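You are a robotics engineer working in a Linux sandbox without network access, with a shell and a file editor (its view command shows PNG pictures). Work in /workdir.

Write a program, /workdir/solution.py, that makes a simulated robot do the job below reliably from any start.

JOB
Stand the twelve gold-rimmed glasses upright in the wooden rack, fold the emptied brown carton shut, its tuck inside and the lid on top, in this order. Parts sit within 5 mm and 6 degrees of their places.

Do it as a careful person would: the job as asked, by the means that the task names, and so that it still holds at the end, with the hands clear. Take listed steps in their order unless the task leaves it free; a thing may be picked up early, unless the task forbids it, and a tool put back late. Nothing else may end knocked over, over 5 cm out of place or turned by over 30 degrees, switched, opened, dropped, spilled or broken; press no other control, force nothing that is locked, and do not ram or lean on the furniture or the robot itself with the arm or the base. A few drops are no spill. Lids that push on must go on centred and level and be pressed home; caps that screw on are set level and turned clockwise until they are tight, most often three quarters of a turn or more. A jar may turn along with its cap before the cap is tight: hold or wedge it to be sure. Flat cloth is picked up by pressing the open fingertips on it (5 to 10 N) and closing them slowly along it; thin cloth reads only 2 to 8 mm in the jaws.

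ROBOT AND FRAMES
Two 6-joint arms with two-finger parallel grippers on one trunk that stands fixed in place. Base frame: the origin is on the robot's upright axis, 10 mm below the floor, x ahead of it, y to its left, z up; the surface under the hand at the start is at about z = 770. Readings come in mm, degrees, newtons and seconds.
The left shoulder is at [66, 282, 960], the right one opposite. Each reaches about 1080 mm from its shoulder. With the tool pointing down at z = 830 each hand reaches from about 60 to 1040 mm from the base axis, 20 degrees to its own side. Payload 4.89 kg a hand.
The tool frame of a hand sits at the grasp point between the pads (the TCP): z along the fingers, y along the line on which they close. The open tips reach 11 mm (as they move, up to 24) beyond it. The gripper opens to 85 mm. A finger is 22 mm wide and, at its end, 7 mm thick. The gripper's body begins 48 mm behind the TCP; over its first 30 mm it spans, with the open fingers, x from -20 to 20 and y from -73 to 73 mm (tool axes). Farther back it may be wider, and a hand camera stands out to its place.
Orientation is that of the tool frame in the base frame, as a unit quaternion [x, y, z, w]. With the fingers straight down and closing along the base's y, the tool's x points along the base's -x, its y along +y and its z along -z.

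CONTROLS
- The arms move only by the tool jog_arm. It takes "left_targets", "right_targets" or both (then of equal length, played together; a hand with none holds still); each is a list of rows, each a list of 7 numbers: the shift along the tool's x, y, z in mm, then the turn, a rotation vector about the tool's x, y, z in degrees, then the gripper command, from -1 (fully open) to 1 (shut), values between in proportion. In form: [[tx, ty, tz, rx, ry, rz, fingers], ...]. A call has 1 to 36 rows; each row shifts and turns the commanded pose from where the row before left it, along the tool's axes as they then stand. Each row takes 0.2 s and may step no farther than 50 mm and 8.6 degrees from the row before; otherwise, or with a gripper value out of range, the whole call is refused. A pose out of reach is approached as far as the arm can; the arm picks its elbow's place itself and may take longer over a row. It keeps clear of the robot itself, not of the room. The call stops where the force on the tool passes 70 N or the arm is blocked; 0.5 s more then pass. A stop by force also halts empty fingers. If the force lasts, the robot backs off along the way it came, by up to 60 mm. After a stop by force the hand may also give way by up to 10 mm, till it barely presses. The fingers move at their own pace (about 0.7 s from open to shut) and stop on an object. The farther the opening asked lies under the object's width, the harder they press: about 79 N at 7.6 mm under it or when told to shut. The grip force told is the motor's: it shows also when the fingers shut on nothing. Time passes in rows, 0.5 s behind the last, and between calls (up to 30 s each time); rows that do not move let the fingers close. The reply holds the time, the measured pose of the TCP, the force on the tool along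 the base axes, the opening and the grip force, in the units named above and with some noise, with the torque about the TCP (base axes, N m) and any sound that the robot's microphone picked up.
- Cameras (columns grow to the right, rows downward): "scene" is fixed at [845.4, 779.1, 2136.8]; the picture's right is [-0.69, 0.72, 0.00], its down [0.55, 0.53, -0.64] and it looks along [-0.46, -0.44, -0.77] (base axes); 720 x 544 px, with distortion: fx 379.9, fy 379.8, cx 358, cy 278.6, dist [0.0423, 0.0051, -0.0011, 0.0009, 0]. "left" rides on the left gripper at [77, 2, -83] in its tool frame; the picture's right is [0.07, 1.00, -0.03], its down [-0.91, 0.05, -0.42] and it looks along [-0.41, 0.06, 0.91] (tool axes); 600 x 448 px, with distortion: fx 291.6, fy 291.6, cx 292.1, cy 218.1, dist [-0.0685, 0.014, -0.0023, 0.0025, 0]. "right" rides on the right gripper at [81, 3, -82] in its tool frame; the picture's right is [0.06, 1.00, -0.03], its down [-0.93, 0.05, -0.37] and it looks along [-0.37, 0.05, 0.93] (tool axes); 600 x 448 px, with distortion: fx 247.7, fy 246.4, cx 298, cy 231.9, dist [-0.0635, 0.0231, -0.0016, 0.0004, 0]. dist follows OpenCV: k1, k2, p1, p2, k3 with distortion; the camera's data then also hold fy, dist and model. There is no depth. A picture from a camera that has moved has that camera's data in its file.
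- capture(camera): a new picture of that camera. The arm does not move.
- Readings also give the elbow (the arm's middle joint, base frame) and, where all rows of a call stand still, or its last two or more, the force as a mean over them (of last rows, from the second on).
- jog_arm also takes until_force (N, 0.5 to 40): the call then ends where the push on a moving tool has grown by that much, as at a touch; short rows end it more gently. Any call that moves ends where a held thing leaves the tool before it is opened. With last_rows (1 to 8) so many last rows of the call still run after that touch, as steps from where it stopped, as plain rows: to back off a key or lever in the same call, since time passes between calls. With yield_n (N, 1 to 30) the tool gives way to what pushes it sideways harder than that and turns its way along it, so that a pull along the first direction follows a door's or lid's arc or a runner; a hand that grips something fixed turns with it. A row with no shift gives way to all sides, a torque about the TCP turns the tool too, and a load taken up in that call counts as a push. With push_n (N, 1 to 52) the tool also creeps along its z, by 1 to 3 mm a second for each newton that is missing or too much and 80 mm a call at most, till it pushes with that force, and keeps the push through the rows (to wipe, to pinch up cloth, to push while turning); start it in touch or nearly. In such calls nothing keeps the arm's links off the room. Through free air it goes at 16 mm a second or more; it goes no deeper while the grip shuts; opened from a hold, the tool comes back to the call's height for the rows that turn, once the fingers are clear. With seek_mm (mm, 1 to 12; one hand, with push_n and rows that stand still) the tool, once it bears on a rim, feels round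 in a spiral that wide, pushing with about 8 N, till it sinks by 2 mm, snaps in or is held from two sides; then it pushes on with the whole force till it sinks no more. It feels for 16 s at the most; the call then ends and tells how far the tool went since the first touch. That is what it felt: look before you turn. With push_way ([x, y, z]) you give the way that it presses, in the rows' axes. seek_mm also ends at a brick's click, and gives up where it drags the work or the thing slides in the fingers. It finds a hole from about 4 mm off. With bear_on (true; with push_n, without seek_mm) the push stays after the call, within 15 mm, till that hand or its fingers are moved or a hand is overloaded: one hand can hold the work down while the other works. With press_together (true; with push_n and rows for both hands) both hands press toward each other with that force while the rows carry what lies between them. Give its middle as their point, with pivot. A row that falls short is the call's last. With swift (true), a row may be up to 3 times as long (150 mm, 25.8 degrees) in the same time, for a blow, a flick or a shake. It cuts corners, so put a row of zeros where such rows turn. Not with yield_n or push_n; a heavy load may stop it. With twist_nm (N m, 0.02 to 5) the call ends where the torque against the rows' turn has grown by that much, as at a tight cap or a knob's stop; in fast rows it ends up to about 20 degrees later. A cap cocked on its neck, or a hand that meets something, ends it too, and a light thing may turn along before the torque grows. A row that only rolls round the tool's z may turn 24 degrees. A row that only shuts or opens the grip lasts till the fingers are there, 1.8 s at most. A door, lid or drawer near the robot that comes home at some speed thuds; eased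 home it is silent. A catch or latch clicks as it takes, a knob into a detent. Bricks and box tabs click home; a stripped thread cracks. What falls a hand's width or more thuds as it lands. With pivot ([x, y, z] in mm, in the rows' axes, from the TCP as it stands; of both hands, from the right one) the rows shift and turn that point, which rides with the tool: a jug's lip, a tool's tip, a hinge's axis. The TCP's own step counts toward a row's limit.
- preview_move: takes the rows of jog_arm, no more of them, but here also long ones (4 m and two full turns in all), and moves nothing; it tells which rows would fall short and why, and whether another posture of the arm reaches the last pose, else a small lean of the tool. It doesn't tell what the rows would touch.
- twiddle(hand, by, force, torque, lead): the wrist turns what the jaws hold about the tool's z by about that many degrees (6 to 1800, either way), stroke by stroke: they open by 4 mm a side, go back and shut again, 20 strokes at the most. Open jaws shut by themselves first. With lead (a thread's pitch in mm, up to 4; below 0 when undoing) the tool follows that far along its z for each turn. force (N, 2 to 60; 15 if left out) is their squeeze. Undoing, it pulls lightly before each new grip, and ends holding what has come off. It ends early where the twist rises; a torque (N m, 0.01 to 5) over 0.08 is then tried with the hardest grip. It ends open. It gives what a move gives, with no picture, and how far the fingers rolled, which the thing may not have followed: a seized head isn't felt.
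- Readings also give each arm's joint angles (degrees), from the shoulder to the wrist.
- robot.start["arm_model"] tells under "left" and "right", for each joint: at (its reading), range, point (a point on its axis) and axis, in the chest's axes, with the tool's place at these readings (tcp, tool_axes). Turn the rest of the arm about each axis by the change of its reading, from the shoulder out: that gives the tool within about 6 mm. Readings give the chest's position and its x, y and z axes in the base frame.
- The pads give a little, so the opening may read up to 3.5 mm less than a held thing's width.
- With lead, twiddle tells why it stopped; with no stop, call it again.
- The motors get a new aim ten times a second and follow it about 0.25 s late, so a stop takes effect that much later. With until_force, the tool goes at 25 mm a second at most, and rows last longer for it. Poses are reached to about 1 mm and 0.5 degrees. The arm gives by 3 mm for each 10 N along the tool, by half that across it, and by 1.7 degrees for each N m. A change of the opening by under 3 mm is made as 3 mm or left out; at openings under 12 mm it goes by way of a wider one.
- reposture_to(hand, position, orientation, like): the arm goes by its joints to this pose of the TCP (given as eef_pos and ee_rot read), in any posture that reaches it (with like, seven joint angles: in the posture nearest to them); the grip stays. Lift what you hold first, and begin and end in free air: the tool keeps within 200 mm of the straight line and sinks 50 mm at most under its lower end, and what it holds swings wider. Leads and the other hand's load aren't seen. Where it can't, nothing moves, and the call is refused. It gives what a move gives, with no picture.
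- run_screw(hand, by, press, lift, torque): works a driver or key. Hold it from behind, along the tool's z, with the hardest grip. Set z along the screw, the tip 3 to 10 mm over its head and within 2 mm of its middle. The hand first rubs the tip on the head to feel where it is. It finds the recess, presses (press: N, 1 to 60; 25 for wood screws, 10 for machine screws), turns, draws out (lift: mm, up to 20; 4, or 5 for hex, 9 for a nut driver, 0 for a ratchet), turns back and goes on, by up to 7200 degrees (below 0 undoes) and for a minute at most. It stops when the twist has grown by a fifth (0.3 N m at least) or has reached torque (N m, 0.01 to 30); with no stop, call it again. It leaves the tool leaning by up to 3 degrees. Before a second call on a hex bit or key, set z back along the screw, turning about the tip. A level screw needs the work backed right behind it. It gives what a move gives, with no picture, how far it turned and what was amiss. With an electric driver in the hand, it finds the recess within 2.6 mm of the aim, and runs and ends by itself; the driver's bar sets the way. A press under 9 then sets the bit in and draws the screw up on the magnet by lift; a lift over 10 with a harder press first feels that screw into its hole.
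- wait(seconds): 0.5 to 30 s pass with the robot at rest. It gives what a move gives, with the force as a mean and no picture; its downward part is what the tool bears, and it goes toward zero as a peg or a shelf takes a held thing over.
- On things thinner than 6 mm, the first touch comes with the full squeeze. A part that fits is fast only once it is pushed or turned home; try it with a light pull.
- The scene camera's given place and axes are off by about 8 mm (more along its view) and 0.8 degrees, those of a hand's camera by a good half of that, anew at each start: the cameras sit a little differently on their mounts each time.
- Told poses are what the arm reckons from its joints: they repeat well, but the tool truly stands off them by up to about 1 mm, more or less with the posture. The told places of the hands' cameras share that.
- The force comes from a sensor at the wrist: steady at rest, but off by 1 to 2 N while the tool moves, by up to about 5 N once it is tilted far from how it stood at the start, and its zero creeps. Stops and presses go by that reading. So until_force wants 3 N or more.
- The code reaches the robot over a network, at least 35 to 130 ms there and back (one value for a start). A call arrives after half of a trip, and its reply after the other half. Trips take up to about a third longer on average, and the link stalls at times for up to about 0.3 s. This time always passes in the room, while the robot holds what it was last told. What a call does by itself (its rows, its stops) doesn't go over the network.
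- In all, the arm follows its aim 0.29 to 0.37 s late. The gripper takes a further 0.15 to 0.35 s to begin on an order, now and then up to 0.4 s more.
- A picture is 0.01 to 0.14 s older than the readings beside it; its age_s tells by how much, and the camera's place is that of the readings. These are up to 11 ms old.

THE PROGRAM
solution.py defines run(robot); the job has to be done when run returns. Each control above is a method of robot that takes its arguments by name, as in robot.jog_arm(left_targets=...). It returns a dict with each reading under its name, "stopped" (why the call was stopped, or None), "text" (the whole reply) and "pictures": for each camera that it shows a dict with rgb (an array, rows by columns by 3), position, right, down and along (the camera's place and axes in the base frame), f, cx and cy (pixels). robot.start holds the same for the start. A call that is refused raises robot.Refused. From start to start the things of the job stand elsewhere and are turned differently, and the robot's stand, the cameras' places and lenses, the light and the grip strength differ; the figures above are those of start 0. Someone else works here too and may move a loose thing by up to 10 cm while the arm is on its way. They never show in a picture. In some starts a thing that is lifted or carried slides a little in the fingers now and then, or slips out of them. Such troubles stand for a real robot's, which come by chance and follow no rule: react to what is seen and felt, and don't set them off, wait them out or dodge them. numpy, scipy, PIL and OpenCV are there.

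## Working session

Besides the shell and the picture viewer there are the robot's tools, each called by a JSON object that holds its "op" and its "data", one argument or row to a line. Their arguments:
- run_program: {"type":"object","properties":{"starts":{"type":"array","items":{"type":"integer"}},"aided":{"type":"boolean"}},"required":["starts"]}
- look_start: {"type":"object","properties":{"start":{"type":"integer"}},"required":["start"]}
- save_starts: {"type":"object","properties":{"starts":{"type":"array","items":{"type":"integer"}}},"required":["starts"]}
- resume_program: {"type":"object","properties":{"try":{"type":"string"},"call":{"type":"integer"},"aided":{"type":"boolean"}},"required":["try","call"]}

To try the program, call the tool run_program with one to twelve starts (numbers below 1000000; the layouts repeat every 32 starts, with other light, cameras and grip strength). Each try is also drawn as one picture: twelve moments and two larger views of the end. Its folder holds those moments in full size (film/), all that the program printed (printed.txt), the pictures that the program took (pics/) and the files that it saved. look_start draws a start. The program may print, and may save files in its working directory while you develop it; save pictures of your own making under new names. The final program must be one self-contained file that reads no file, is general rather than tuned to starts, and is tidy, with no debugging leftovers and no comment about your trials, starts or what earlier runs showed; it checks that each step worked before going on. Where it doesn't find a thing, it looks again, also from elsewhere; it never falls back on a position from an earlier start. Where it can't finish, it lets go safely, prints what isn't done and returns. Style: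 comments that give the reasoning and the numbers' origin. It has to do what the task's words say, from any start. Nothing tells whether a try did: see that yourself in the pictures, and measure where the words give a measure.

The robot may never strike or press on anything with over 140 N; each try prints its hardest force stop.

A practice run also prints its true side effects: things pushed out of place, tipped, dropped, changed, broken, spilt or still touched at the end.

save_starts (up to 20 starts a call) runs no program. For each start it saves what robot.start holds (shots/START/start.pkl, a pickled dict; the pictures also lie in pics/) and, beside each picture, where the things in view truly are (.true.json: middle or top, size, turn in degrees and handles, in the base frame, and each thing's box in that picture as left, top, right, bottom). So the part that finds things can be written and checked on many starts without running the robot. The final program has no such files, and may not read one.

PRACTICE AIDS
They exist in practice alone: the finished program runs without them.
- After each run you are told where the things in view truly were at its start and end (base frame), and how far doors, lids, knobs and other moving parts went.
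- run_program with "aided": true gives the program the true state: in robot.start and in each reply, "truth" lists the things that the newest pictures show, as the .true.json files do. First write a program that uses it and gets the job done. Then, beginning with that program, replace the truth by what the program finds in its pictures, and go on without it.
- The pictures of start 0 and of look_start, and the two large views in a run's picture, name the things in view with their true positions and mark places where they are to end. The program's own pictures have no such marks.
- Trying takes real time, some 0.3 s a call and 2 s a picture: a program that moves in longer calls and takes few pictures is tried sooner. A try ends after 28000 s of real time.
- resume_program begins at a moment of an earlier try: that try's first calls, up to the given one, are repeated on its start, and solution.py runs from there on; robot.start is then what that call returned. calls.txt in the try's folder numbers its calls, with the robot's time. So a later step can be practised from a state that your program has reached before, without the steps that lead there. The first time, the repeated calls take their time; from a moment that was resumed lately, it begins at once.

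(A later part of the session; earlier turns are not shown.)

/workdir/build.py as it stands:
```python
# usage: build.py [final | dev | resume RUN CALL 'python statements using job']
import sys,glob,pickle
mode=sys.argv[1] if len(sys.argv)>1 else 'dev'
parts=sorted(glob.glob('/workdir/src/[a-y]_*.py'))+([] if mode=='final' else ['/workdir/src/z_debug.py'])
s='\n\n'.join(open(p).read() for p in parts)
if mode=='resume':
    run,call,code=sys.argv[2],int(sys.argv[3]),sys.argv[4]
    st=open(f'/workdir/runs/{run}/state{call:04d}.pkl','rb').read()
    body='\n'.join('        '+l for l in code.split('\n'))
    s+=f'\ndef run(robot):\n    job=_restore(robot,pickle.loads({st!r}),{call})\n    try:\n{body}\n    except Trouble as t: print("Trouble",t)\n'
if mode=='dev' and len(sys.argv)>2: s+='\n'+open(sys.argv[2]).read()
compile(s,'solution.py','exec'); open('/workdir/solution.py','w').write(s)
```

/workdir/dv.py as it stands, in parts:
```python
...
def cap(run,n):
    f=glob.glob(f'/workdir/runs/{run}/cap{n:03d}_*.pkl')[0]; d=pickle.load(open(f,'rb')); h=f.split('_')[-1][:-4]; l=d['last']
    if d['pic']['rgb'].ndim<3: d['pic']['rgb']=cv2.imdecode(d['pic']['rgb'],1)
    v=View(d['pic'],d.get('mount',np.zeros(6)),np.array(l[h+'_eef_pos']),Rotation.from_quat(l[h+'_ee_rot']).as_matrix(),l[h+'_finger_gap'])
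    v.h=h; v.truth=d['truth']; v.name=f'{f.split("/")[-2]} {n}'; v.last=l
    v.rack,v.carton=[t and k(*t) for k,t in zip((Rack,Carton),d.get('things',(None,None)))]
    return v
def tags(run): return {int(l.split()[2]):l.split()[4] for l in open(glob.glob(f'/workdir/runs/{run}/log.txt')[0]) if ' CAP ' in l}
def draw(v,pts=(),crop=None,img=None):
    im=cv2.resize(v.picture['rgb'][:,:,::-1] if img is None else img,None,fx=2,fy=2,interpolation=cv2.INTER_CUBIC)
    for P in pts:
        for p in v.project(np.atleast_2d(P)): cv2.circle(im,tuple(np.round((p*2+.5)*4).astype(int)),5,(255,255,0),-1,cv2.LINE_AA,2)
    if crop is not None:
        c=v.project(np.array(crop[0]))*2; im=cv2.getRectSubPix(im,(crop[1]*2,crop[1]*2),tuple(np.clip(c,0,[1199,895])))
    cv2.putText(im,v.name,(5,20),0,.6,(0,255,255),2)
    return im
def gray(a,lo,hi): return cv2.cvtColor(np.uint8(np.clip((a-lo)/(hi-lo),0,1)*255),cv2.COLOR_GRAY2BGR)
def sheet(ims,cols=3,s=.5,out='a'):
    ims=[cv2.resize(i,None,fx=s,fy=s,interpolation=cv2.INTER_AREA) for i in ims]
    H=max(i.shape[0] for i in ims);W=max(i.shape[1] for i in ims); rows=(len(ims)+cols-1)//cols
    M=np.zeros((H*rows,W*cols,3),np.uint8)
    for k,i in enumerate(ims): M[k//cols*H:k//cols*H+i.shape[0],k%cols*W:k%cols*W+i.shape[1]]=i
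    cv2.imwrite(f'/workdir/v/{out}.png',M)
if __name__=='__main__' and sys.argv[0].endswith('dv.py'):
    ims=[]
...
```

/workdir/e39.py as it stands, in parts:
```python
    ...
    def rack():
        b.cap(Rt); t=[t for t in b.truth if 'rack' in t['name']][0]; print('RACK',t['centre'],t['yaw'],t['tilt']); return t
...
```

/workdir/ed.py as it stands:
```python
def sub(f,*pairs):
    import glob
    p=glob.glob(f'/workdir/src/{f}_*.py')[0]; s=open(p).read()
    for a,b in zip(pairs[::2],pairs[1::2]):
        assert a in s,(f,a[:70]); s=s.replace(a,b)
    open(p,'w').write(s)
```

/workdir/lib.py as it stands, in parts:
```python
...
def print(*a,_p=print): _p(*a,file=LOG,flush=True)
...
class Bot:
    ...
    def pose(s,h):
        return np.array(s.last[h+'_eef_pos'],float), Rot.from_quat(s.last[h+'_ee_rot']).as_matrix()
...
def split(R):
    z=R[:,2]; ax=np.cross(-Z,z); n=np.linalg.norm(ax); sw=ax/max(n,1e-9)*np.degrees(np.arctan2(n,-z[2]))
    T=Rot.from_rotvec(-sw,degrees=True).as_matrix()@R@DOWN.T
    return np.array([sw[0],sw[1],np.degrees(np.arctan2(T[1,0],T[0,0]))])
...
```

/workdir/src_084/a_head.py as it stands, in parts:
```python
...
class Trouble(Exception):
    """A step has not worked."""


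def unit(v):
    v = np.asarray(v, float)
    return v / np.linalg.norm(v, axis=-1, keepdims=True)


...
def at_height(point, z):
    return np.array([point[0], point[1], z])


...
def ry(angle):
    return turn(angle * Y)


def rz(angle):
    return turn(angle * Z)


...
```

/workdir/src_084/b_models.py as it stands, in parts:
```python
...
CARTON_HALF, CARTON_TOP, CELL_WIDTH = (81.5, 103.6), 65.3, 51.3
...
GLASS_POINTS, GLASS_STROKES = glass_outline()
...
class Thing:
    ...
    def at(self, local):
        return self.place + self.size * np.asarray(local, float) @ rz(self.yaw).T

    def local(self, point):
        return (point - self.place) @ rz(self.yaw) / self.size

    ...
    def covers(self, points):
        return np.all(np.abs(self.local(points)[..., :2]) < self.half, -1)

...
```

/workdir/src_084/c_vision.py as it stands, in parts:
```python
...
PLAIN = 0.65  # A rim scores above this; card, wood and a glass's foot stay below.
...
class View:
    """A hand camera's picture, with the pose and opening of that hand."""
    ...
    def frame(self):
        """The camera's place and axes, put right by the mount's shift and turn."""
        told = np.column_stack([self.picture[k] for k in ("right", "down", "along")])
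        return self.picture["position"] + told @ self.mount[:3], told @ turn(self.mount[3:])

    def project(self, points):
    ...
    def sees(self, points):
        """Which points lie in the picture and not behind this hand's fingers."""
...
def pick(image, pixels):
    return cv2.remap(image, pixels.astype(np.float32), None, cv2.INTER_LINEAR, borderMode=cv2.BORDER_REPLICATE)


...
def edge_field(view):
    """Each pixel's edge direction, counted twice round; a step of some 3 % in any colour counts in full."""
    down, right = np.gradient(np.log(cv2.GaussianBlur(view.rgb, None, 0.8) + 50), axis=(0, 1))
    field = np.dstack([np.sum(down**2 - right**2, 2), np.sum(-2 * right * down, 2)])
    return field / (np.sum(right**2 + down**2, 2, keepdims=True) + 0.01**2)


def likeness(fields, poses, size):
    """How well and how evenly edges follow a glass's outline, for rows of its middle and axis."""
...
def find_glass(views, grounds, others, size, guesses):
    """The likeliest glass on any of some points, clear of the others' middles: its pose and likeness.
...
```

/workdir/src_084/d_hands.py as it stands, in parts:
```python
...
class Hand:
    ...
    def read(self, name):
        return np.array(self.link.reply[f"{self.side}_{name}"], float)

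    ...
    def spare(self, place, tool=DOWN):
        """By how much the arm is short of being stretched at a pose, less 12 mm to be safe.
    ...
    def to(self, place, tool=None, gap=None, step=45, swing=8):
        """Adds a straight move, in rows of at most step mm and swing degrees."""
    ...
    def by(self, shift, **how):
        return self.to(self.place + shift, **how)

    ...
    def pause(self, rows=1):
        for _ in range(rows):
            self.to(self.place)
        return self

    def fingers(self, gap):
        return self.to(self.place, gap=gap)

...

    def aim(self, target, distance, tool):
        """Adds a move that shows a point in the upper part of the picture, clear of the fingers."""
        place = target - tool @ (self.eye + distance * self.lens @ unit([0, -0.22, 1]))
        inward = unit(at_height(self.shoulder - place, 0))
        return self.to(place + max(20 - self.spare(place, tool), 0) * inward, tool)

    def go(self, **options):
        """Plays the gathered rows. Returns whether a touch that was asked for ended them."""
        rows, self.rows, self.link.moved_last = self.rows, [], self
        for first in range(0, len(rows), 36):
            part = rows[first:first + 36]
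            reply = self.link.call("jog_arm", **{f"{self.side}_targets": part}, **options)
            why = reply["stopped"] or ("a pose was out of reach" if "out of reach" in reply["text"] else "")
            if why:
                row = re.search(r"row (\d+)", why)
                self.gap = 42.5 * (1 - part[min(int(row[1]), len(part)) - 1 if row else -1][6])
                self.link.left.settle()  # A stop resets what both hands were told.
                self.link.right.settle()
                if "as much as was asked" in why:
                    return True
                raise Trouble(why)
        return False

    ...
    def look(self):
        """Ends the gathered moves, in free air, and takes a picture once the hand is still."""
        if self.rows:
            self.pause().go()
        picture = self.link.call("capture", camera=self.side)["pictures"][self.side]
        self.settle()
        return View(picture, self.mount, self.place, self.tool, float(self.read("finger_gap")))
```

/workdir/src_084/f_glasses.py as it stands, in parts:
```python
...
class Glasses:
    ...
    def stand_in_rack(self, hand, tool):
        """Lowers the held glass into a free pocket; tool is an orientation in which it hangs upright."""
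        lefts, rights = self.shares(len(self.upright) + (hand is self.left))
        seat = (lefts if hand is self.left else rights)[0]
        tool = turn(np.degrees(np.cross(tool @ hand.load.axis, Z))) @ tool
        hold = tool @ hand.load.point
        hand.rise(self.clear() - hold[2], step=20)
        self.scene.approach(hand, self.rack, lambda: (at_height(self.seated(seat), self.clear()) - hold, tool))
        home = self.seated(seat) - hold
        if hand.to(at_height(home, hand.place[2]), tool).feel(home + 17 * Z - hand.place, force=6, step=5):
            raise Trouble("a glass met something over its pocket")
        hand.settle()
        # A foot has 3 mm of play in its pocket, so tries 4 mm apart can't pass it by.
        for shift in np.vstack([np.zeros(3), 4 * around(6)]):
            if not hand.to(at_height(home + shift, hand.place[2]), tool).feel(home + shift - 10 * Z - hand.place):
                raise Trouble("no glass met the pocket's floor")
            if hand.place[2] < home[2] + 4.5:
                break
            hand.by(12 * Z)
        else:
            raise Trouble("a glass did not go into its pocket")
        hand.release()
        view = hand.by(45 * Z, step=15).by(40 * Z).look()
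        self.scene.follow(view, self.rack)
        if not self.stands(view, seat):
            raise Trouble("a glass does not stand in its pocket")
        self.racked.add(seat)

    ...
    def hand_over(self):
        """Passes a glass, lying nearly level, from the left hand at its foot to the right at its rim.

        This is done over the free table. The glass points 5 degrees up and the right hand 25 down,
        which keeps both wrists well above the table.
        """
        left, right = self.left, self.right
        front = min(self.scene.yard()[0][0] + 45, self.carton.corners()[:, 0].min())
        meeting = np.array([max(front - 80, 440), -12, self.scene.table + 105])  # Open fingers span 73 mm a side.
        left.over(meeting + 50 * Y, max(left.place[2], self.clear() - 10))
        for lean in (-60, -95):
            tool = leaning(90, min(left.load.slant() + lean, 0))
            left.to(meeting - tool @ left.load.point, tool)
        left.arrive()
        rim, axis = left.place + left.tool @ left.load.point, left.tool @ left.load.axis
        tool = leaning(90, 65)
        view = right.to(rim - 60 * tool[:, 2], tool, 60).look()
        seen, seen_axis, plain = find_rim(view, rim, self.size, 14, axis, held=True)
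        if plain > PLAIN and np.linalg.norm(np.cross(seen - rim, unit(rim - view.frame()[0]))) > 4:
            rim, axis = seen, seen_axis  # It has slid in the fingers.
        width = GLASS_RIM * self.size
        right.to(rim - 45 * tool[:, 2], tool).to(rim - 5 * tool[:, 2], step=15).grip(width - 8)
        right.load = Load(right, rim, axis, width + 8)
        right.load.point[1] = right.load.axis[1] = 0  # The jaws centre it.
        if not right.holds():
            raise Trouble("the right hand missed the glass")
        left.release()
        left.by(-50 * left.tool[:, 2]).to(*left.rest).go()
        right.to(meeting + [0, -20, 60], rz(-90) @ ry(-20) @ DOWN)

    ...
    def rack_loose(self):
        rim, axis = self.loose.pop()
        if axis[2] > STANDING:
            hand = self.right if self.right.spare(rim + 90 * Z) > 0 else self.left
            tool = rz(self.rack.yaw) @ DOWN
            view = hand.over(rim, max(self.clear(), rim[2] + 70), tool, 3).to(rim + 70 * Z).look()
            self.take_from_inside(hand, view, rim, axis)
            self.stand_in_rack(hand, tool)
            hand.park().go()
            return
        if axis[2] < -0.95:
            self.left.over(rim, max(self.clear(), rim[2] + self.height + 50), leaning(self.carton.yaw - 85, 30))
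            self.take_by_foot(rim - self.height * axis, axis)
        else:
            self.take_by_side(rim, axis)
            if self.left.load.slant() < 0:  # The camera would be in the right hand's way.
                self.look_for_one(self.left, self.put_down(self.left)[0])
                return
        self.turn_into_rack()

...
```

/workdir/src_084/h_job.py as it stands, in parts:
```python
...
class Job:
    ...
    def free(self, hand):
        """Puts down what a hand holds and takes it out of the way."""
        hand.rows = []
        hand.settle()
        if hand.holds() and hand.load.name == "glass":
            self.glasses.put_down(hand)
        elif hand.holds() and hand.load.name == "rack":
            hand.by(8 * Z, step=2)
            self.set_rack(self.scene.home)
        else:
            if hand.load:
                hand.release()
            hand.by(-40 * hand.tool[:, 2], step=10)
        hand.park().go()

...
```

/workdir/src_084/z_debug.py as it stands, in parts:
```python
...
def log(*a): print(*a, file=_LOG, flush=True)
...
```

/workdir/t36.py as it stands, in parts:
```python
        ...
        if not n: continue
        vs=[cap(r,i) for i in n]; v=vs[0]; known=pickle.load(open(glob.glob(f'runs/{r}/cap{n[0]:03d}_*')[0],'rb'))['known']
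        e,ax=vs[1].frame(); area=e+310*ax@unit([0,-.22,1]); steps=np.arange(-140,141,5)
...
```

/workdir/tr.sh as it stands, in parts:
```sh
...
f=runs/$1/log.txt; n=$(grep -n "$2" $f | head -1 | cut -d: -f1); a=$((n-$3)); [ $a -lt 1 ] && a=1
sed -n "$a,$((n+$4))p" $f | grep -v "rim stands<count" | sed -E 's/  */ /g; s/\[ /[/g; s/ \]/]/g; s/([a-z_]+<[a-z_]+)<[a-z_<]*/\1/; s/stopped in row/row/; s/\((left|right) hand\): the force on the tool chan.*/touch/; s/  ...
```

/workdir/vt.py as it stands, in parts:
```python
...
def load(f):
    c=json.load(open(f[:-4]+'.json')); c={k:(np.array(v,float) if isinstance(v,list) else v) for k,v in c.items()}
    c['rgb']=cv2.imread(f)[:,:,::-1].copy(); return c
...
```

```bash
cd /workdir && grep -H "left the tool" runs/0[5-8]*/log.txt | grep -v TROUBLE | sed -E 's/  */ /g; s/runs\///; s/\/log.txt//; s/stopped in//; s/the held thing.*//' | cut -c1-170; python3 dv.py 1 2 084_start70 58 59 60 61
```

```text
061_start32:c143 l t304 arrive<hand_over<rack_upturned<unpack [561.7 100.1 930.9] e [122.3 44.4 32.7] F [ 0.7 -0.5 0.5] gap 34.4  row 21 (left hand): 
070_start50:c203 l t471 arrive<hand_over<rack_upturned<unpack [829.3 245.6 908.9] e [389.4 190.5 23.2] F [-1. -0.2 0.2] gap 30.4  row 7 (left hand): 
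074_start22:c249 l t544 grip<release<make_room [844.1 203.6 888.4] e [165.4 56.6 55.2] F [-0.5 0.8 0.9] gap 31.7  row 6 (left hand): 
081_start50:c359 r t866 arrive<set_rack<weigh_down<work [ 736.9 -124.2 882. ] e [ 130.1 -243.1 -0.5] F [-1.3 -0.6 -0.3] gap 0.0  row 18 (right hand): 
081_start59:c271 l t594 arrive<hand_over<turn_into_rack<rack_upturned<unpack<work [671.9 114.5 887.4] e [147. 61.4 27.9] F [ 0.6 -0.2 -0.8] gap 32.8  row 6 (left hand): 
084_start70:c265 l t596 feel<make_room<rack_upturned<unpack<work [809.4 296.4 914. ] e [173.3 38.8 0.8] F [-2.7 -1.7 1.1] gap 35.7  row 11 (left hand): 
```

View /workdir/v/a.png

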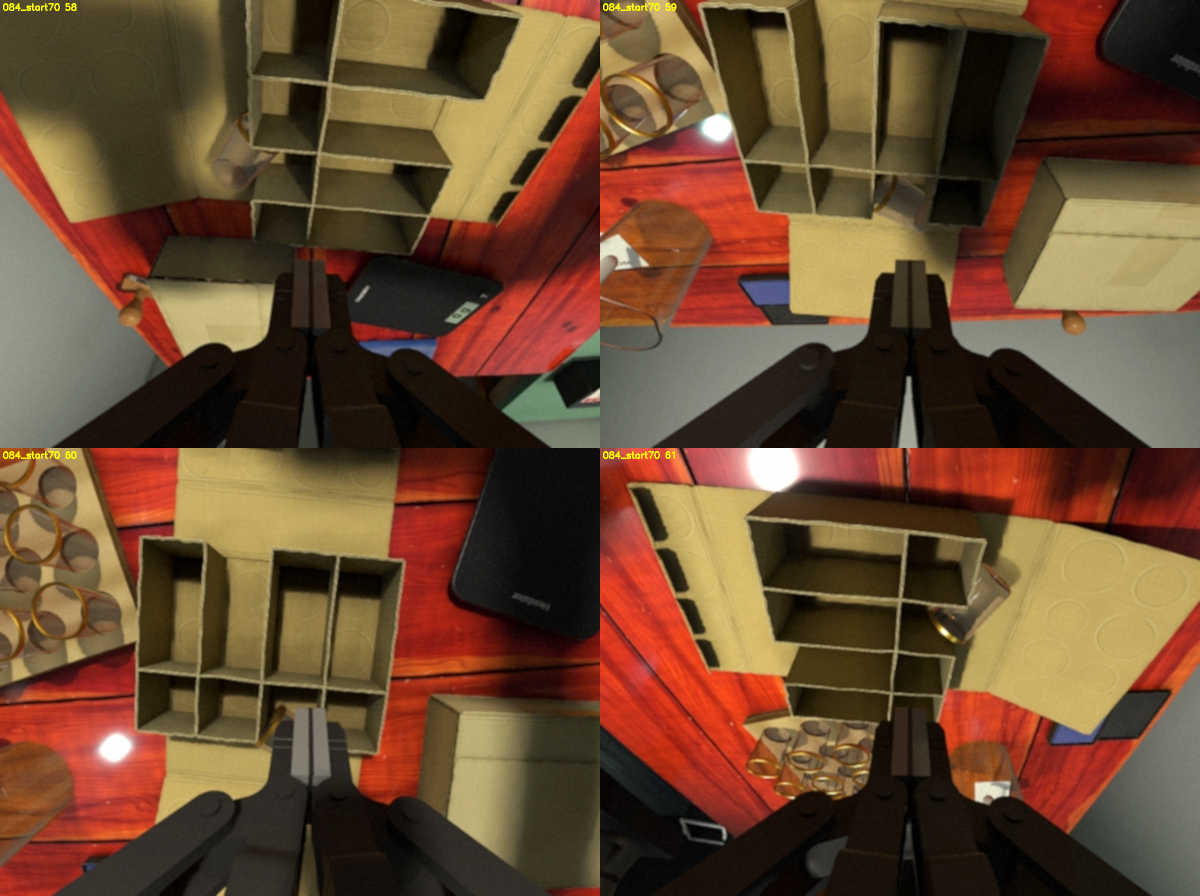

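```bash
cd /workdir && cat > t40.py <<'EOF'
# per-view likeness at the true stray pose
from dv import *
def stray(r,n):
    vs=[cap(r,i) for i in n]; known=pickle.load(open(glob.glob(f'runs/{r}/cap{n[0]:03d}_*')[0],'rb'))['known']
    T=[t for w in vs for t in w.truth if 'shot' in t['name'] and cdist([t['centre']],known).min()>15]
    return vs,known,T
if __name__=='__main__':
  for r in sys.argv[1:]:
    n=[k for k,t in tags(r).items() if 'look_for' in t][:40]
    vs,known,T=stray(r,n); print(r,T[0]); size=vs[0].rack.size
    F=[(v,cv2.GaussianBlur(edge_field(v),None,1)) for v in vs]; C=[(v,cv2.GaussianBlur(edge_field(v),None,2.2)) for v in vs]
    c=np.array(T[0]['centre'],float); use=[i for i,v in enumerate(vs) if v.sees(c[None])[0]]
    P=np.array([np.r_[c,rz(h)@ry(t)@Z] for h in range(0,360,3) for t in (T[0]['tilt'],180-T[0]['tilt'])])
    best=P[likeness([F[i] for i in use],P,size).argmax()]; print(best)
    for i in use:
        e=vs[i].frame()[0]; x=c+(e-c)*(vs[0].carton.at(CARTON_TOP*Z)[2]-c[2])/(e-c)[2]
        print(n[i],(e-c).round(),'fine %.2f coarse %.2f'%(likeness([F[i]],best[None],size)[0],likeness([C[i]],best[None],size)[0]),vs[0].carton.local(x)[:2].round())
    print('first4',likeness(F[:4],best[None],size),likeness(C[:4],best[None],size))
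EOF
python3 t40.py 084_start70
```

```text
084_start70 {'name': 'gold-rimmed shot glass', 'centre': [871.0, 298.0, 776.0], 'size': [49.0, 49.0, 68.0], 'yaw': -24.0, 'tilt': 87, 'foot_top_z': [744.0, 808.0]}
[871.   298.   776.    -0.59  -0.81   0.05]
58 [ -60. -158.  270.] fine 0.02 coarse 0.03 [83.  6.]
59 [-220.   -3.  269.] fine -0.09 coarse -0.06 [57. 29.]
61 [-63. 157. 269.] fine 0.07 coarse 0.07 [79. 55.]
62 [-182.   87.  237.] fine -0.06 coarse -0.05 [58. 45.]
63 [-126.  -57.  308.] fine -0.02 coarse 0.01 [74. 23.]
64 [-70. -12. 308.] fine 0.04 coarse 0.10 [81. 29.]
65 [-180. -198.  238.] fine -0.15 coarse -0.10 [61. -5.]
66 [-131.  -78.  300.] fine -0.05 coarse -0.02 [73. 19.]
67 [-293.  -69.  238.] fine -0.24 coarse -0.20 [40. 16.]
68 [-294.   69.  236.] fine -0.08 coarse -0.04 [38. 40.]
69 [-133.   79.  300.] fine 0.03 coarse 0.01 [71. 41.]
70 [-310. -534.  285.] fine -0.25 coarse -0.17 [ 50. -50.]
71 [-432. -379.  286.] fine -0.41 coarse -0.33 [ 31. -28.]
77 [-299. -607.  259.] fine -0.34 coarse -0.25 [ 49. -70.]
79 [-329. -537.  258.] fine -0.33 coarse -0.23 [ 43. -59.]
82 [-141. -183.  269.] fine 0.00 coarse -0.02 [71.  2.]
85 [-144.  133.  269.] fine 0.03 coarse 0.03 [67. 51.]
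88 [-183.  152.  308.] fine 0.01 coarse 0.00 [64. 51.]
89 [-359.  -24.  238.] fine -0.11 coarse -0.11 [28. 23.]
90 [-186. -179.  300.] fine -0.12 coarse -0.11 [66.  5.]
92 [-347.  -32.  237.] fine -0.05 coarse -0.07 [30. 22.]
93 [-186.  -21.  300.] fine 0.02 coarse 0.03 [65. 27.]
94 [-156. -517.  287.] fine -0.14 coarse -0.12 [ 73. -45.]
95 [-276. -364.  287.] fine -0.32 coarse -0.29 [ 54. -24.]
first4 [0.] [0.01]
```

```bash
cd /workdir && cat x2.py; cat > /tmp/e.py <<'EOF'
from ed import sub
sub('a', '''    """A step has not worked."""
''', '''    """A step has not worked."""


class OutOfReach(Trouble):
    """The arm has fallen short of a pose."""
''')
sub('d', '''                raise Trouble(why)
''', '''                raise Trouble(why) if reply["stopped"] else OutOfReach(why)
''',
'''        if self.rows:
            self.pause().go()
''', '''        if self.rows:
            self.pause().go()
''',
'''    def aim(self, target, distance, tool):
        """Adds a move that shows a point in the upper part of the picture, clear of the fingers."""
        place = target - tool @ (self.eye + distance * self.lens @ unit([0, -0.22, 1]))
        inward = unit(at_height(self.shoulder - place, 0))
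        return self.to(place + max(20 - self.spare(place, tool), 0) * inward, tool)

''', '',
'''        return View(picture, self.mount, self.place, self.tool, float(self.read("finger_gap")))
''', '''        return View(picture, self.mount, self.place, self.tool, float(self.read("finger_gap")))

    def look_at(self, target, distance, tool):
        """Shows a point in the upper part of a picture, clear of the fingers, as nearly as the arm can."""
        place = target - tool @ (self.eye + distance * self.lens @ unit([0, -0.22, 1]))
        inward = unit(at_height(self.shoulder - place, 0))
        with contextlib.suppress(OutOfReach):
            self.to(place + max(20 - self.spare(place, tool), 0) * inward, tool).pause().go()
        return self.look()
''')
import re,glob
for f in 'efg':
    p=glob.glob(f'/workdir/src/{f}_*.py')[0]; s=open(p).read()
    s=re.sub(r'\.aim\((.*)\)\.look\(\)',r'.look_at(\1)',s); open(p,'w').write(s)
sub('f', '''        if plain > PLAIN and np.linalg.norm(np.cross(seen - rim, unit(rim - view.frame()[0]))) > 4:
            rim, axis = seen, seen_axis  # It has slid in the fingers.
''', '''        # It can only have slid square to the jaws' line, x. Across the line of sight one view is good to 4 mm.
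        if plain > PLAIN and abs((seen - rim) @ unit(np.cross(X, rim - view.frame()[0]))) > 6:
            rim, axis = np.r_[rim[0], seen[1:]], seen_axis
''', 'home[2] + 4.5', 'home[2] + 5')
sub('h', '''            hand.by(-40 * hand.tool[:, 2], step=10)
''', '''            with contextlib.suppress(OutOfReach):
                hand.by(-40 * hand.tool[:, 2], step=10).go()
''')
EOF
PYTHONPATH=. python3 /tmp/e.py; grep -n "look_at\|aim" src/*.py | cut -c1-170; grep -h "REACH\|TROUBLE" runs/084_start70/log.txt | sed -E 's/  */ /g' | cut -c1-200 | head; cat runs/084_start70/printed.txt | cut -c1-250
```

```text
# artificial drops
_rng=np.random.default_rng(); _K={'n':0}
def _drop(h,tag):
    h.go(); free=h.load.free; g=h.gap; h.grip(free); h.grip(g); log('DROP',tag); raise Trouble('test drop '+tag)
_h0=Glasses.hand_over
def _h(self):
    L,R,s=self.left,self.right,self.scene
    k=len(self.upturned)
    if k in _K: return _h0(self)
    _K[k]=1; u=_rng.uniform
    if k==5: L.by([u(-8,8),u(-8,8),0]); _drop(L,'cell')
    if k==4: L.over([520,60,0],s.table+140); L.to([480,60,s.table+130],oriented(u(-30,0),u(-20,20),u(-90,90))); _drop(L,'table')
    if k==3: _h0(self); R.to(at_height(s.rack.at([u(-120,0),u(-90,0),0]),self.clear()),rz(45)@ry(-20)@DOWN); _drop(R,'rack')
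    if k==2: L.by(rz(s.carton.yaw)@[u(-180,-60),u(-60,0),0]); _drop(L,'flap')
    return _h0(self)
Glasses.hand_over=_h
src/d_hands.py:190:    def look_at(self, target, distance, tool):
src/e_scene.py:20:                views += [hand.look_at(target + 35 * Z, 290, rz(twist) @ ry(lean) @ DOWN) for twist, lean in poses]
src/e_scene.py:47:            views.append(hand.look_at(middle, 460, DOWN))
src/e_scene.py:87:            view = hand.look_at(thing.place + [x, y, 20], distance, tool)
src/f_glasses.py:263:            views += [hand.look_at(target, 310, rz(twist) @ ry(lean) @ DOWN) for twist, lean in looks]
src/g_carton.py:118:            view = self.right.look_at(carton.at([0, -20, LID_TOP]), 290, tool)
src/g_carton.py:129:        views = [self.left.look_at(shut.at([-60, LID_HOLD, LID_TOP]), 260, rz(shut.yaw) @ oriented(-15, 0, twist))
!! TROUBLE rack_upturned Trouble('stopped in row 11 (left hand): the held thing left the tool; the commanded pose is now the measured one')
c397 l t904 look<look_for_one<recover [311. 351.2 977.5] e [ -0.6 -22.8 0.8] F [-1.6 0.4 0.1] gap 0.0 REACH
!! TROUBLE recover Trouble('a pose was out of reach')
c398 l t905 free<free_hands<recover [309.1 351. 982.3] e [-190.9 51. -17.7] F [-0.9 -0.3 0.3] gap 0.0 REACH
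c400 l t908 free<free_hands<recover [309.1 351. 982.1] e [-190.9 51. -17.9] F [-1.3 0.2 0.4] gap 0.0 REACH
!! TROUBLE recover Trouble('a pose was out of reach')
c401 l t908 free<free_hands<recover [309.1 351. 982.1] e [-190.9 51. -17.9] F [-1.6 0.6 0.4] gap 0.0 REACH
c403 l t912 free<free_hands<recover [309.1 351. 982.1] e [-190.9 51. -17.9] F [-1.4 0.2 0.5] gap 0.0 REACH
!! TROUBLE recover Trouble('a pose was out of reach')
c404 l t913 free<free_hands<give_up [309.1 351. 982.1] e [-190.9 51. -17.9] F [-1.4 0.1 0.7] gap 0.0 REACH
Trouble: stopped in row 11 (left hand): the held thing left the tool; the commanded pose is now the measured one
Trouble: a pose was out of reach
Trouble: a pose was out of reach
Trouble: a pose was out of reach
Not done: 1 of the glasses are not in the rack; the carton is not shut
```

```bash
cd /workdir && python3 build.py resume 084_start70 265 'job.free_hands()
h=job.left; h.rise(job.glasses.clear()+70,gap=0)
def look_for_x():
    for d in (310,230):
        for tw,le in ((90,-15),(120,0),(45,0),(0,10),(-45,0),(-90,-15),(-120,0),(-150,-10)):
            h.look_at(np.array([830,297,job.scene.table+30]),d,rz(tw)@ry(le)@DOWN)
look_for_x()'
```

```text
(no output)
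```

{"op": "resume_program", "data": {
  "try": "084_start70",
  "call": 265,
  "aided": true
}}

```text
start 70: the program ran to its end; ended at 648 s after 38 calls; force stops 0; side effects: none; picture: runs/087_start70/film.png
truly, at the start (base frame, mm): wooden glass rack middle [711.0, -20.0, 761.0], turned -72.0 degrees; gold-rimmed shot glass middle [834.0, 348.0, 787.0], turned -94.0 degrees; gold-rimmed shot glass middle [830.0, 293.0, 787.0], turned -95.0 degrees; gold-rimmed shot glass middle [825.0, 238.0, 787.0], turned -94.0 degrees; gold-rimmed shot glass middle [821.0, 183.0, 787.0], turned -95.0 degrees; gold-rimmed shot glass middle [778.0, 352.0, 787.0], turned -95.0 degrees; gold-rimmed shot glass middle [773.0, 297.0, 787.0], turned -94.0 degrees; gold-rimmed shot glass middle [769.0, 242.0, 787.0], turned -95.0 degrees; gold-rimmed shot glass middle [765.0, 187.0, 787.0], turned -94.0 degrees; gold-rimmed shot glass middle [721.0, 356.0, 787.0], turned -94.0 degrees; gold-rimmed shot glass middle [717.0, 302.0, 787.0], turned -95.0 degrees; gold-rimmed shot glass middle [712.0, 247.0, 787.0], turned -94.0 degrees; gold-rimmed shot glass middle [708.0, 192.0, 787.0], turned -95.0 degrees; brown carton middle [771.0, 270.0, 786.0], turned -94.0 degrees; kitchen scale tare button middle [534.0, 527.0, 770.0], slid to -0.0 (shut 0.0, open 2.0); kitchen scale middle [632.0, 558.0, 760.0], turned -105.0 degrees
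truly, at the end (base frame, mm): wooden glass rack middle [711.0, -20.0, 761.0], turned -72.0 degrees; gold-rimmed shot glass middle [659.0, -73.0, 794.0], turned -96.0 degrees; gold-rimmed shot glass middle [871.0, 298.0, 776.0], turned -24.0 degrees; gold-rimmed shot glass middle [700.0, 11.0, 794.0], turned -95.0 degrees; gold-rimmed shot glass middle [742.0, -114.0, 794.0], turned 75.0 degrees; gold-rimmed shot glass middle [722.0, -50.0, 794.0], turned 69.0 degrees; gold-rimmed shot glass middle [743.0, 95.0, 794.0], turned -96.0 degrees; gold-rimmed shot glass middle [805.0, -94.0, 794.0], turned 69.0 degrees; gold-rimmed shot glass middle [638.0, -10.0, 794.0], turned -95.0 degrees; gold-rimmed shot glass middle [680.0, 75.0, 794.0], turned -95.0 degrees; gold-rimmed shot glass middle [783.0, -29.0, 794.0], turned 72.0 degrees; gold-rimmed shot glass middle [616.0, 54.0, 794.0], turned -94.0 degrees; gold-rimmed shot glass middle [764.0, 35.0, 794.0], turned 72.0 degrees; brown carton middle [771.0, 271.0, 786.0], turned -94.0 degrees; brown carton back wall middle [895.0, 263.0, 753.0], turned to 90.0 degrees (shut 0.0, open 90.0); brown carton lid middle [990.0, 256.0, 784.0], turned to 62.2 degrees (shut 0.0, open 100.0)
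truly, parts that move: kitchen scale tare button slides from 0 (shut) to 2 (open) mm: -0 at the start, -0 to -0 on the way, -0 at the end; brown carton lid turns from 0 (shut) to 100 (open) degrees: 60 at the start, 60 to 62.2 on the way, 62.2 at the end; brown carton front wall turns from 0 (shut) to 90 (open) degrees: 90 at the start, 90 to 90 on the way, 90 at the end; brown carton slotted tuck turns from 0 (shut) to 80 (open) degrees: 40 at the start, 40 to 40.2 on the way, 40.2 at the end; brown carton top flap turns from 0 (shut) to 100 (open) degrees: 87.1 at the start, 87.1 to 89.1 on the way, 89.1 at the end; brown carton back wall turns from 0 (shut) to 90 (open) degrees: 40.2 at the start, 40.2 to 90 on the way, 90 at the end; spare carton top flap turns from 0 (shut) to 100 (open) degrees: -0 at the start, -0 to -0 on the way, -0 at the end; spare carton lid turns from 0 (shut) to 100 (open) degrees: -0 at the start, -0 to -0 on the way, -0 at the end
```

```bash
cd /workdir && python3 t40.py 087_start70; grep -c REACH runs/087_start70/log.txt; python3 - <<'EOF'
from dv import *
ims=[draw(cap('087_start70',n),crop=([871,298,776],80)) for n in range(1,17)]
sheet(ims,4,.9)
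EOF
```

```text
087_start70 {'name': 'gold-rimmed shot glass', 'centre': [871.0, 298.0, 776.0], 'size': [49.0, 49.0, 68.0], 'yaw': -24.0, 'tilt': 87, 'foot_top_z': [744.0, 808.0]}
[871.   298.   776.    -0.59  -0.81   0.05]
1 [ -40. -158.  269.] fine 0.05 coarse 0.05 [86.  7.]
2 [  1. -73. 301.] fine -0.05 coarse 0.01 [92. 22.]
3 [-99. -61. 301.] fine -0.01 coarse 0.03 [78. 23.]
4 [-94.   1. 310.] fine 0.06 coarse 0.14 [78. 31.]
5 [-101.   58.  301.] fine -0.04 coarse 0.01 [76. 39.]
6 [-42. 157. 268.] fine 0.06 coarse 0.03 [83. 56.]
7 [  0.  72. 301.] fine 0.16 coarse 0.18 [90. 42.]
8 [ 59.  69. 282.] fine 0.27 coarse 0.25 [99. 43.]
9 [ -38. -118.  200.] fine 0.21 coarse 0.18 [85.  7.]
10 [ -7. -54. 224.] fine 0.20 coarse 0.16 [90. 22.]
11 [-84. -47. 223.] fine 0.05 coarse 0.09 [76. 22.]
12 [-68.  -2. 231.] fine 0.20 coarse 0.21 [78. 31.]
13 [-86.  42. 224.] fine 0.09 coarse 0.08 [74. 39.]
14 [-44. 116. 200.] fine 0.03 coarse 0.06 [80. 56.]
15 [-11.  55. 224.] fine 0.24 coarse 0.22 [88. 42.]
16 [ 44.  51. 209.] fine 0.32 coarse 0.31 [99. 43.]
first4 [0.01] [0.05]
0
```

View /workdir/v/a.png

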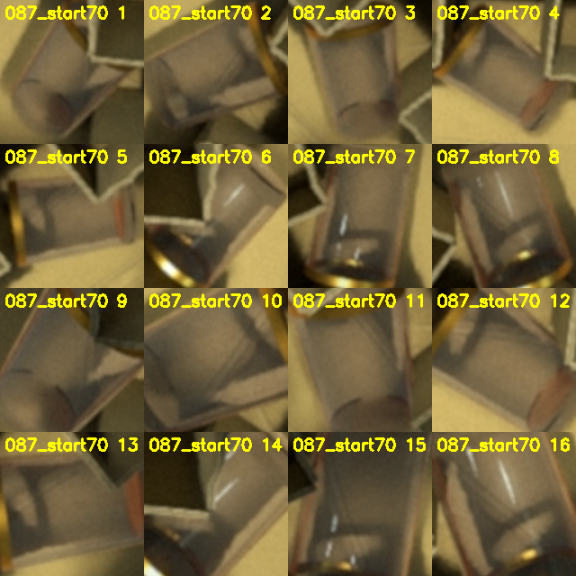

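```bash
cd /workdir && cat > t41.py <<'EOF'
from t40 import *
def grounds(v,area):
    steps=np.arange(-140,141,5)
    table=(at_height(area,v.carton.place[2])+steps[:,None,None]*X+steps[:,None]*Y).reshape(-1,3)
    return np.vstack([table]+[table[t.covers(table)]*[1,1,0]+t.at((t.top-k)*Z)*Z for t,k in ((v.rack,3),(v.carton,3),(v.carton,15))])
if __name__=='__main__':
  for r,n,G in (('087_start70',[1,4,6,8],0),('087_start70',[2,3,5,7],0),('087_start70',[1,4,6,8,2,3,5,7],0),('087_start70',[9,12,14,16],0),('087_start70',[10,11,13,15],0),('084_start70',[58,59,60,61],1)):
    vs,known,T=stray(r,n); t0=time.time()
    p,q=find_glass(vs,grounds(vs[0],[830,297]),known,vs[0].rack.size,[np.array([871,298,776,-.59,-.81,.05])]*G)
    print(n,p,round(q,2),[round(float(likeness([(v,cv2.GaussianBlur(edge_field(v),None,1))],p[None],vs[0].rack.size)[0]),2) for v in vs],round(time.time()-t0))
EOF
python3 t41.py
```

```text
[1, 4, 6, 8] [768.43 301.2  818.25   1.    -0.08  -0.02] 0.16 [0.15, 0.4, 0.17, -0.06] 6
[2, 3, 5, 7] [749.45 303.6  754.62   0.96  -0.02  -0.27] 0.35 [0.59, 0.3, 0.18, 0.41] 6
[1, 4, 6, 8, 2, 3, 5, 7] [750.4  358.95 746.41   0.95  -0.09  -0.29] 0.14 [-0.11, 0.23, -0.09, 0.24, 0.26, -0.08, 0.2, 0.61] 7
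[9, 12, 14, 16] [769.81 295.84 818.82   1.    -0.07  -0.05] 0.22 [0.2, 0.18, 0.29, -0.17] 5
[10, 11, 13, 15] [749.04 301.61 760.61   0.95  -0.03  -0.3 ] 0.28 [0.32, 0.28, 0.23, 0.31] 6
[58, 59, 60, 61] [954.54 221.22 797.64   0.48   0.28  -0.83] 0.11 [0.32, 0.0, -0.1, -0.02] 6
```

```bash
cd /workdir && grep -c "look_for" runs/0[7-8]*/log.txt | grep -v ":0"; grep -h "DROP\|^    glass" runs/07[5-9]*/log.txt runs/08[0-3]*/log.txt | sed -E 's/  */ /g' | cut -c1-100 | awk '{print $1,$2,$(NF-3),$(NF-1),$NF}' | tr '\n' ';' | cut -c1-3000
```

```text
runs/075_start31/log.txt:632
runs/075_start33/log.txt:136
runs/075_start34/log.txt:840
runs/081_start50/log.txt:56
runs/081_start59/log.txt:16
runs/084_start70/log.txt:117
runs/084_start83/log.txt:360
runs/087_start70/log.txt:32awk: cmd. line:1: (FILENAME=- FNR=1) fatal: attempt to access field -1
```

```bash
cd /workdir && cat > t42.py <<'EOF'
# collects stray cases: run, true pose, views that see it
from t41 import *
cases=[]
for r in '075_start31 075_start33 075_start34 081_start50 081_start59 084_start70 084_start83 087_start70'.split():
    C=[]
    for n in [k for k,t in tags(r).items() if 'look_for' in t]:
        d=pickle.load(open(glob.glob(f'runs/{r}/cap{n:03d}_*')[0],'rb'))
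        for t in d['truth']:
            if 'shot' in t['name'] and cdist([t['centre']],d['known']).min()>15:
                p=d['pic']; ray=np.array(t['centre'])-p['position']; aim=unit(np.array(p['along'])-.22*np.array(p['down']))
                if np.linalg.norm(np.cross(ray,aim))>110: continue
                c=next((c for c in C if np.linalg.norm(np.subtract(c['t']['centre'],t['centre']))<3),None)
                if c is None: c=dict(run=r,t=t,n=[]); C.append(c)
                c['n'].append(n)
    cases+=[c for c in C if len(c['n'])>=6]
for c in cases: print(c['run'],c['t']['centre'],c['t']['tilt'],len(c['n']),c['n'][:12])
pickle.dump(cases,open('v/cases.pkl','wb'))
EOF
python3 t42.py
```

```text
075_start31 [664.0, 173.0, 837.0] 117 8 [36, 37, 38, 39, 40, 41, 42, 43]
075_start31 [503.0, 132.0, 777.0] 86 8 [51, 52, 53, 54, 55, 56, 57, 58]
075_start31 [681.0, -58.0, 800.0] 38 86 [67, 68, 69, 70, 71, 72, 83, 84, 85, 86, 87, 88]
075_start33 [778.0, 163.0, 839.0] 119 20 [37, 38, 39, 40, 45, 46, 47, 48, 61, 62, 63, 64]
075_start33 [482.0, 49.0, 782.0] 86 8 [82, 83, 84, 85, 86, 87, 88, 89]
075_start33 [594.0, -36.0, 782.0] 86 8 [93, 94, 95, 96, 97, 98, 99, 100]
075_start33 [598.0, -69.0, 793.0] 0 8 [109, 110, 111, 112, 113, 114, 115, 116]
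075_start33 [705.0, 302.0, 796.0] 180 8 [124, 125, 126, 127, 128, 129, 130, 131]
075_start34 [786.0, 91.0, 837.0] 122 39 [38, 39, 41, 42, 44, 45, 54, 55, 57, 62, 63, 65]
081_start50 [668.0, -276.0, 789.0] 0 16 [74, 75, 76, 77, 86, 87, 88, 89, 90, 91, 92, 93]
081_start59 [675.0, 107.0, 787.0] 180 8 [58, 59, 60, 61, 62, 63, 64, 65]
084_start70 [871.0, 298.0, 776.0] 87 9 [58, 59, 61, 62, 65, 66, 67, 68, 69]
084_start83 [765.0, -172.0, 790.0] 58 70 [54, 55, 56, 57, 58, 59, 60, 61, 62, 63, 64, 65]
087_start70 [871.0, 298.0, 776.0] 87 16 [1, 2, 3, 4, 5, 6, 7, 8, 9, 10, 11, 12]
```

```bash
cd /workdir && cat > t43.py <<'EOF'
from t41 import *
cases=pickle.load(open('v/cases.pkl','rb')); ims=[]
for c in [cases[k] for k in (0,1,2,3,5,7,8,10,12,13)]:
    v=cap(c['run'],c['n'][2]); L=np.log(cv2.GaussianBlur(v.rgb,None,1)+2); v.name=''
    crop=(c['t']['centre'],130)
    ims+=[draw(v,crop=crop),draw(v,crop=crop,img=gray(L[...,2]-L[...,0],-2,0)),draw(v,crop=crop,img=gray(L[...,2]-L[...,1],-.9,0))]
sheet(ims,6,.75)
EOF
python3 t43.py
```

```text
(no output)
```

View /workdir/v/a.png

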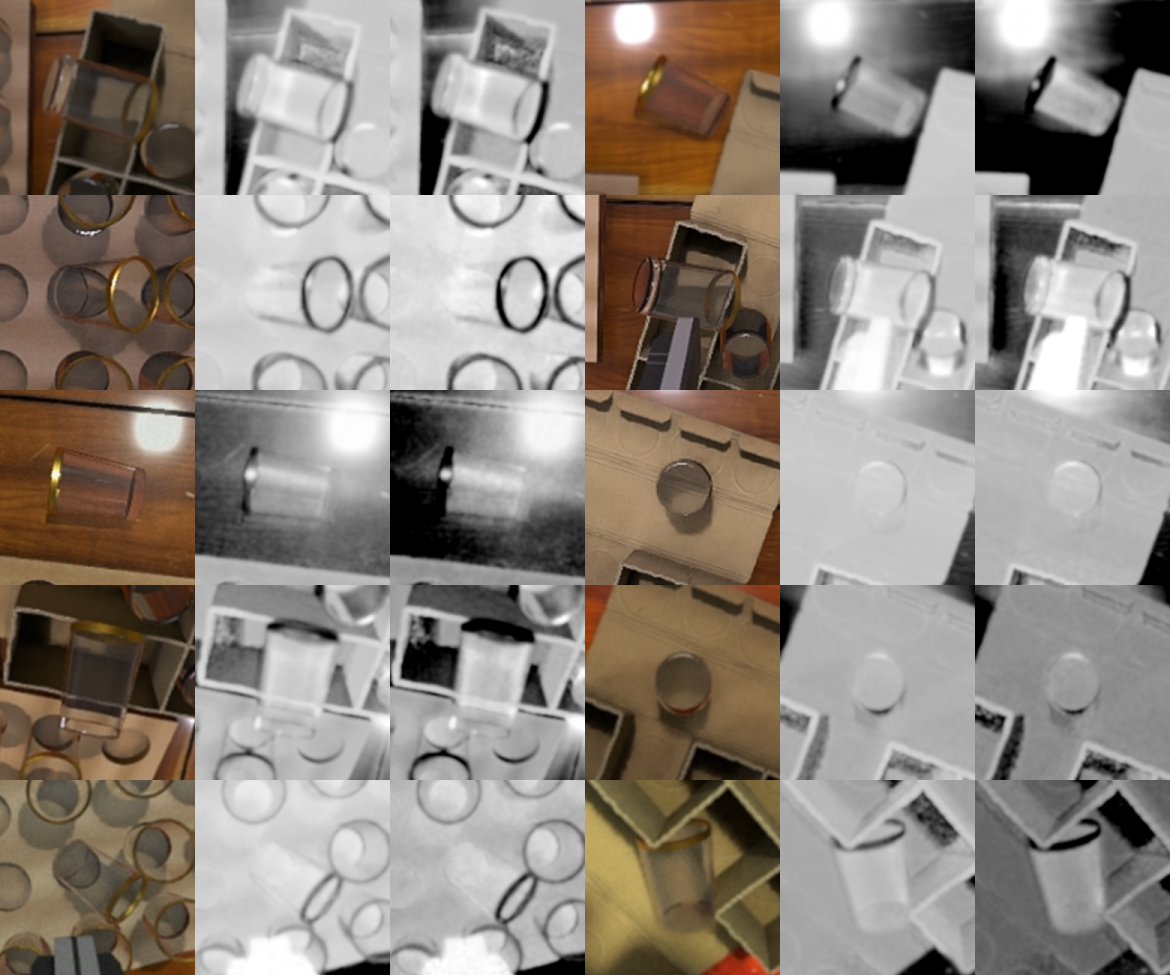

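```bash
cd /workdir && cat > t44.py <<'EOF'
import os; os.environ['OMP_NUM_THREADS']=os.environ['OPENBLAS_NUM_THREADS']='1'
import dv
from t41 import *
cv2.setNumThreads(1)
cases=pickle.load(open('v/cases.pkl','rb'))
old_field=edge_field
W=eval(sys.argv[1]) if len(sys.argv)>1 else (1,1,1)
def field(view):
    blue=np.log(cv2.GaussianBlur(view.rgb,None,1.2)+8)@np.float32([0,-1,1])
    y,x=np.gradient(blue); (yy,xy),(_,xx)=np.gradient(y),np.gradient(x)
    line=(yy-xx-2j*xy)*(xx+yy>0); slope=y-1j*x
    e=old_field(view)@[1,1j]
    return np.dstack([e,line*np.abs(line)/(np.abs(line)**2+.015**2),slope*np.abs(slope)/(np.abs(slope)**2+.012**2)]).astype(np.complex64).view(np.float32)
def parts(fields,poses,size):
    middles, axes = poses[:, :3], poses[:, 3:]
    support, weights, G, V = [], [], [], []
    for view, field in fields:
        across = unit(np.cross(axes, middles - view.frame()[0]))
        frames = size * np.stack([across, np.cross(axes, across), axes], 1)
        pixels = view.project(middles[:, None] + GLASS_POINTS @ frames)
        along = (view.project(middles[:, None] + (GLASS_POINTS + GLASS_STROKES) @ frames) - pixels) @ [1, 1j]
        f=pick(field,pixels).view(np.complex64); h=np.abs(along)/(along+1e-9)
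        edge=f[...,0]*h*h; gold=(f[...,1]*h*h)[:,12:24]; veil=(f[...,2]*h)[:,24:]*np.repeat([-1,1],4)
        support.append(edge.real - 0.7 * np.abs(edge.imag)); G.append(gold.real-.7*np.abs(gold.imag)); V.append(veil.real-.7*np.abs(veil.imag))
        weights.append(np.abs(along) * (view.sees(middles)[:, None] + 1e-6)+1e-9)
    weights=np.array(weights)
    seen = np.sum(np.sum(weights, 2) > 1, 0) / len(fields)
    mean = np.average(support, (0, 2), weights)
    spread = np.sqrt(np.average((support - mean[:, None]) ** 2, (0, 2), weights))
    s=np.minimum(seen / 0.75, 1)
    return np.array([mean * s - 0.3 * spread, s*np.average(G,(0,2),weights[...,12:24]), s*np.average(V,(0,2),weights[...,24:])])
dv.edge_field=field; dv.likeness=lambda *a: W@parts(*a)
if __name__=='__main__':
  for c in cases[int(sys.argv[2])::2]:
    vs,known,T=stray(c['run'],c['n'][:8]); p0=np.array(c['t']['centre']); g=grounds(vs[0],p0+[-40,0,0]); size=vs[0].rack.size; o=f"{c['run'][-7:]} {c['t']['tilt']:3}"; G=[]
    for m,others in ((4,known),(8,known),(8,known+[p0])):
        p,q=find_glass(vs[:m],g,others,size,G); G=[p]
        o+=f" | d{np.linalg.norm(p[:3]-p0):3.0f} t{np.degrees(np.arccos(p[5])):3.0f} q{q:.2f} {parts([(v,cv2.GaussianBlur(field(v),None,1)) for v in vs[:m]],p[None],size)[:,0]}"
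    print(o,flush=True)
EOF
(python3 t44.py 1,1,.5 0 > /tmp/a0 2>&1 &  python3 t44.py 1,1,.5 1 > /tmp/a1 2>&1; wait); cat /tmp/a0 /tmp/a1
```

```text
start31 117 | d177 t 71 q0.39 [0.01 0.18 0.39] | d  1 t116 q0.34 [ 0.19  0.42 -0.54] | d 96 t 74 q0.14 [-0.05  0.14  0.11]
start31  38 | d  2 t 38 q0.90 [0.25 0.59 0.1 ] | d  2 t 39 q0.90 [0.23 0.59 0.17] | d157 t 79 q0.18 [-0.01  0.01  0.36]
start33  86 | d 42 t 80 q0.25 [-0.01  0.18  0.16] | d169 t112 q0.29 [-0.11  0.44 -0.09] | d176 t112 q0.30 [-0.1   0.44 -0.06]
start33   0 | d  2 t  3 q0.53 [ 0.37  0.3  -0.27] | d  3 t  3 q0.52 [ 0.3   0.37 -0.31] | d146 t 80 q0.08 [-0.09  0.07  0.19]
start34 122 | d134 t 90 q0.45 [0.15 0.14 0.33] | d  1 t121 q0.40 [ 0.26  0.39 -0.51] | d180 t 63 q0.32 [ 0.07  0.31 -0.11]
start59 180 | d  1 t179 q0.65 [0.4  0.16 0.17] | d  1 t178 q0.49 [ 0.36  0.14 -0.02] | d150 t 97 q0.38 [0.03 0.03 0.64]
start83  58 | d  2 t 59 q0.52 [ 0.06  0.56 -0.19] | d  2 t 58 q0.50 [ 0.07  0.52 -0.18] | d169 t 56 q0.36 [-0.06  0.41  0.02]
start31  86 | d 55 t 74 q0.40 [-0.06  0.26  0.41] | d 56 t 91 q0.23 [-0.14  0.17  0.4 ] | d 56 t 91 q0.23 [-0.14  0.17  0.4 ]
start33 119 | d229 t101 q0.22 [-0.13  0.29  0.12] | d128 t 95 q0.19 [-0.07  0.08  0.36] | d128 t 95 q0.19 [-0.07  0.08  0.36]
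start33  86 | d195 t 49 q0.36 [ 0.06  0.31 -0.01] | d 63 t 94 q0.12 [-0.12  0.37 -0.27] | d 63 t 94 q0.12 [-0.12  0.37 -0.27]
start33 180 | d  1 t179 q0.64 [ 0.43  0.26 -0.09] | d  0 t179 q0.66 [ 0.45  0.21 -0.02] | d109 t 93 q0.12 [-0.06 -0.02  0.4 ]
start50   0 | d 70 t  1 q0.61 [ 0.36  0.51 -0.53] | d 69 t  3 q0.64 [ 0.39  0.44 -0.36] | d 69 t  3 q0.64 [ 0.39  0.44 -0.36]
start70  87 | d155 t130 q0.22 [0.11 0.08 0.06] | d154 t121 q0.10 [0.04 0.03 0.07] | d154 t121 q0.10 [0.04 0.03 0.07]
start70  87 | d130 t 79 q0.54 [0.23 0.15 0.33] | d121 t 94 q0.31 [0.05 0.12 0.28] | d121 t 94 q0.31 [0.05 0.12 0.28]
```

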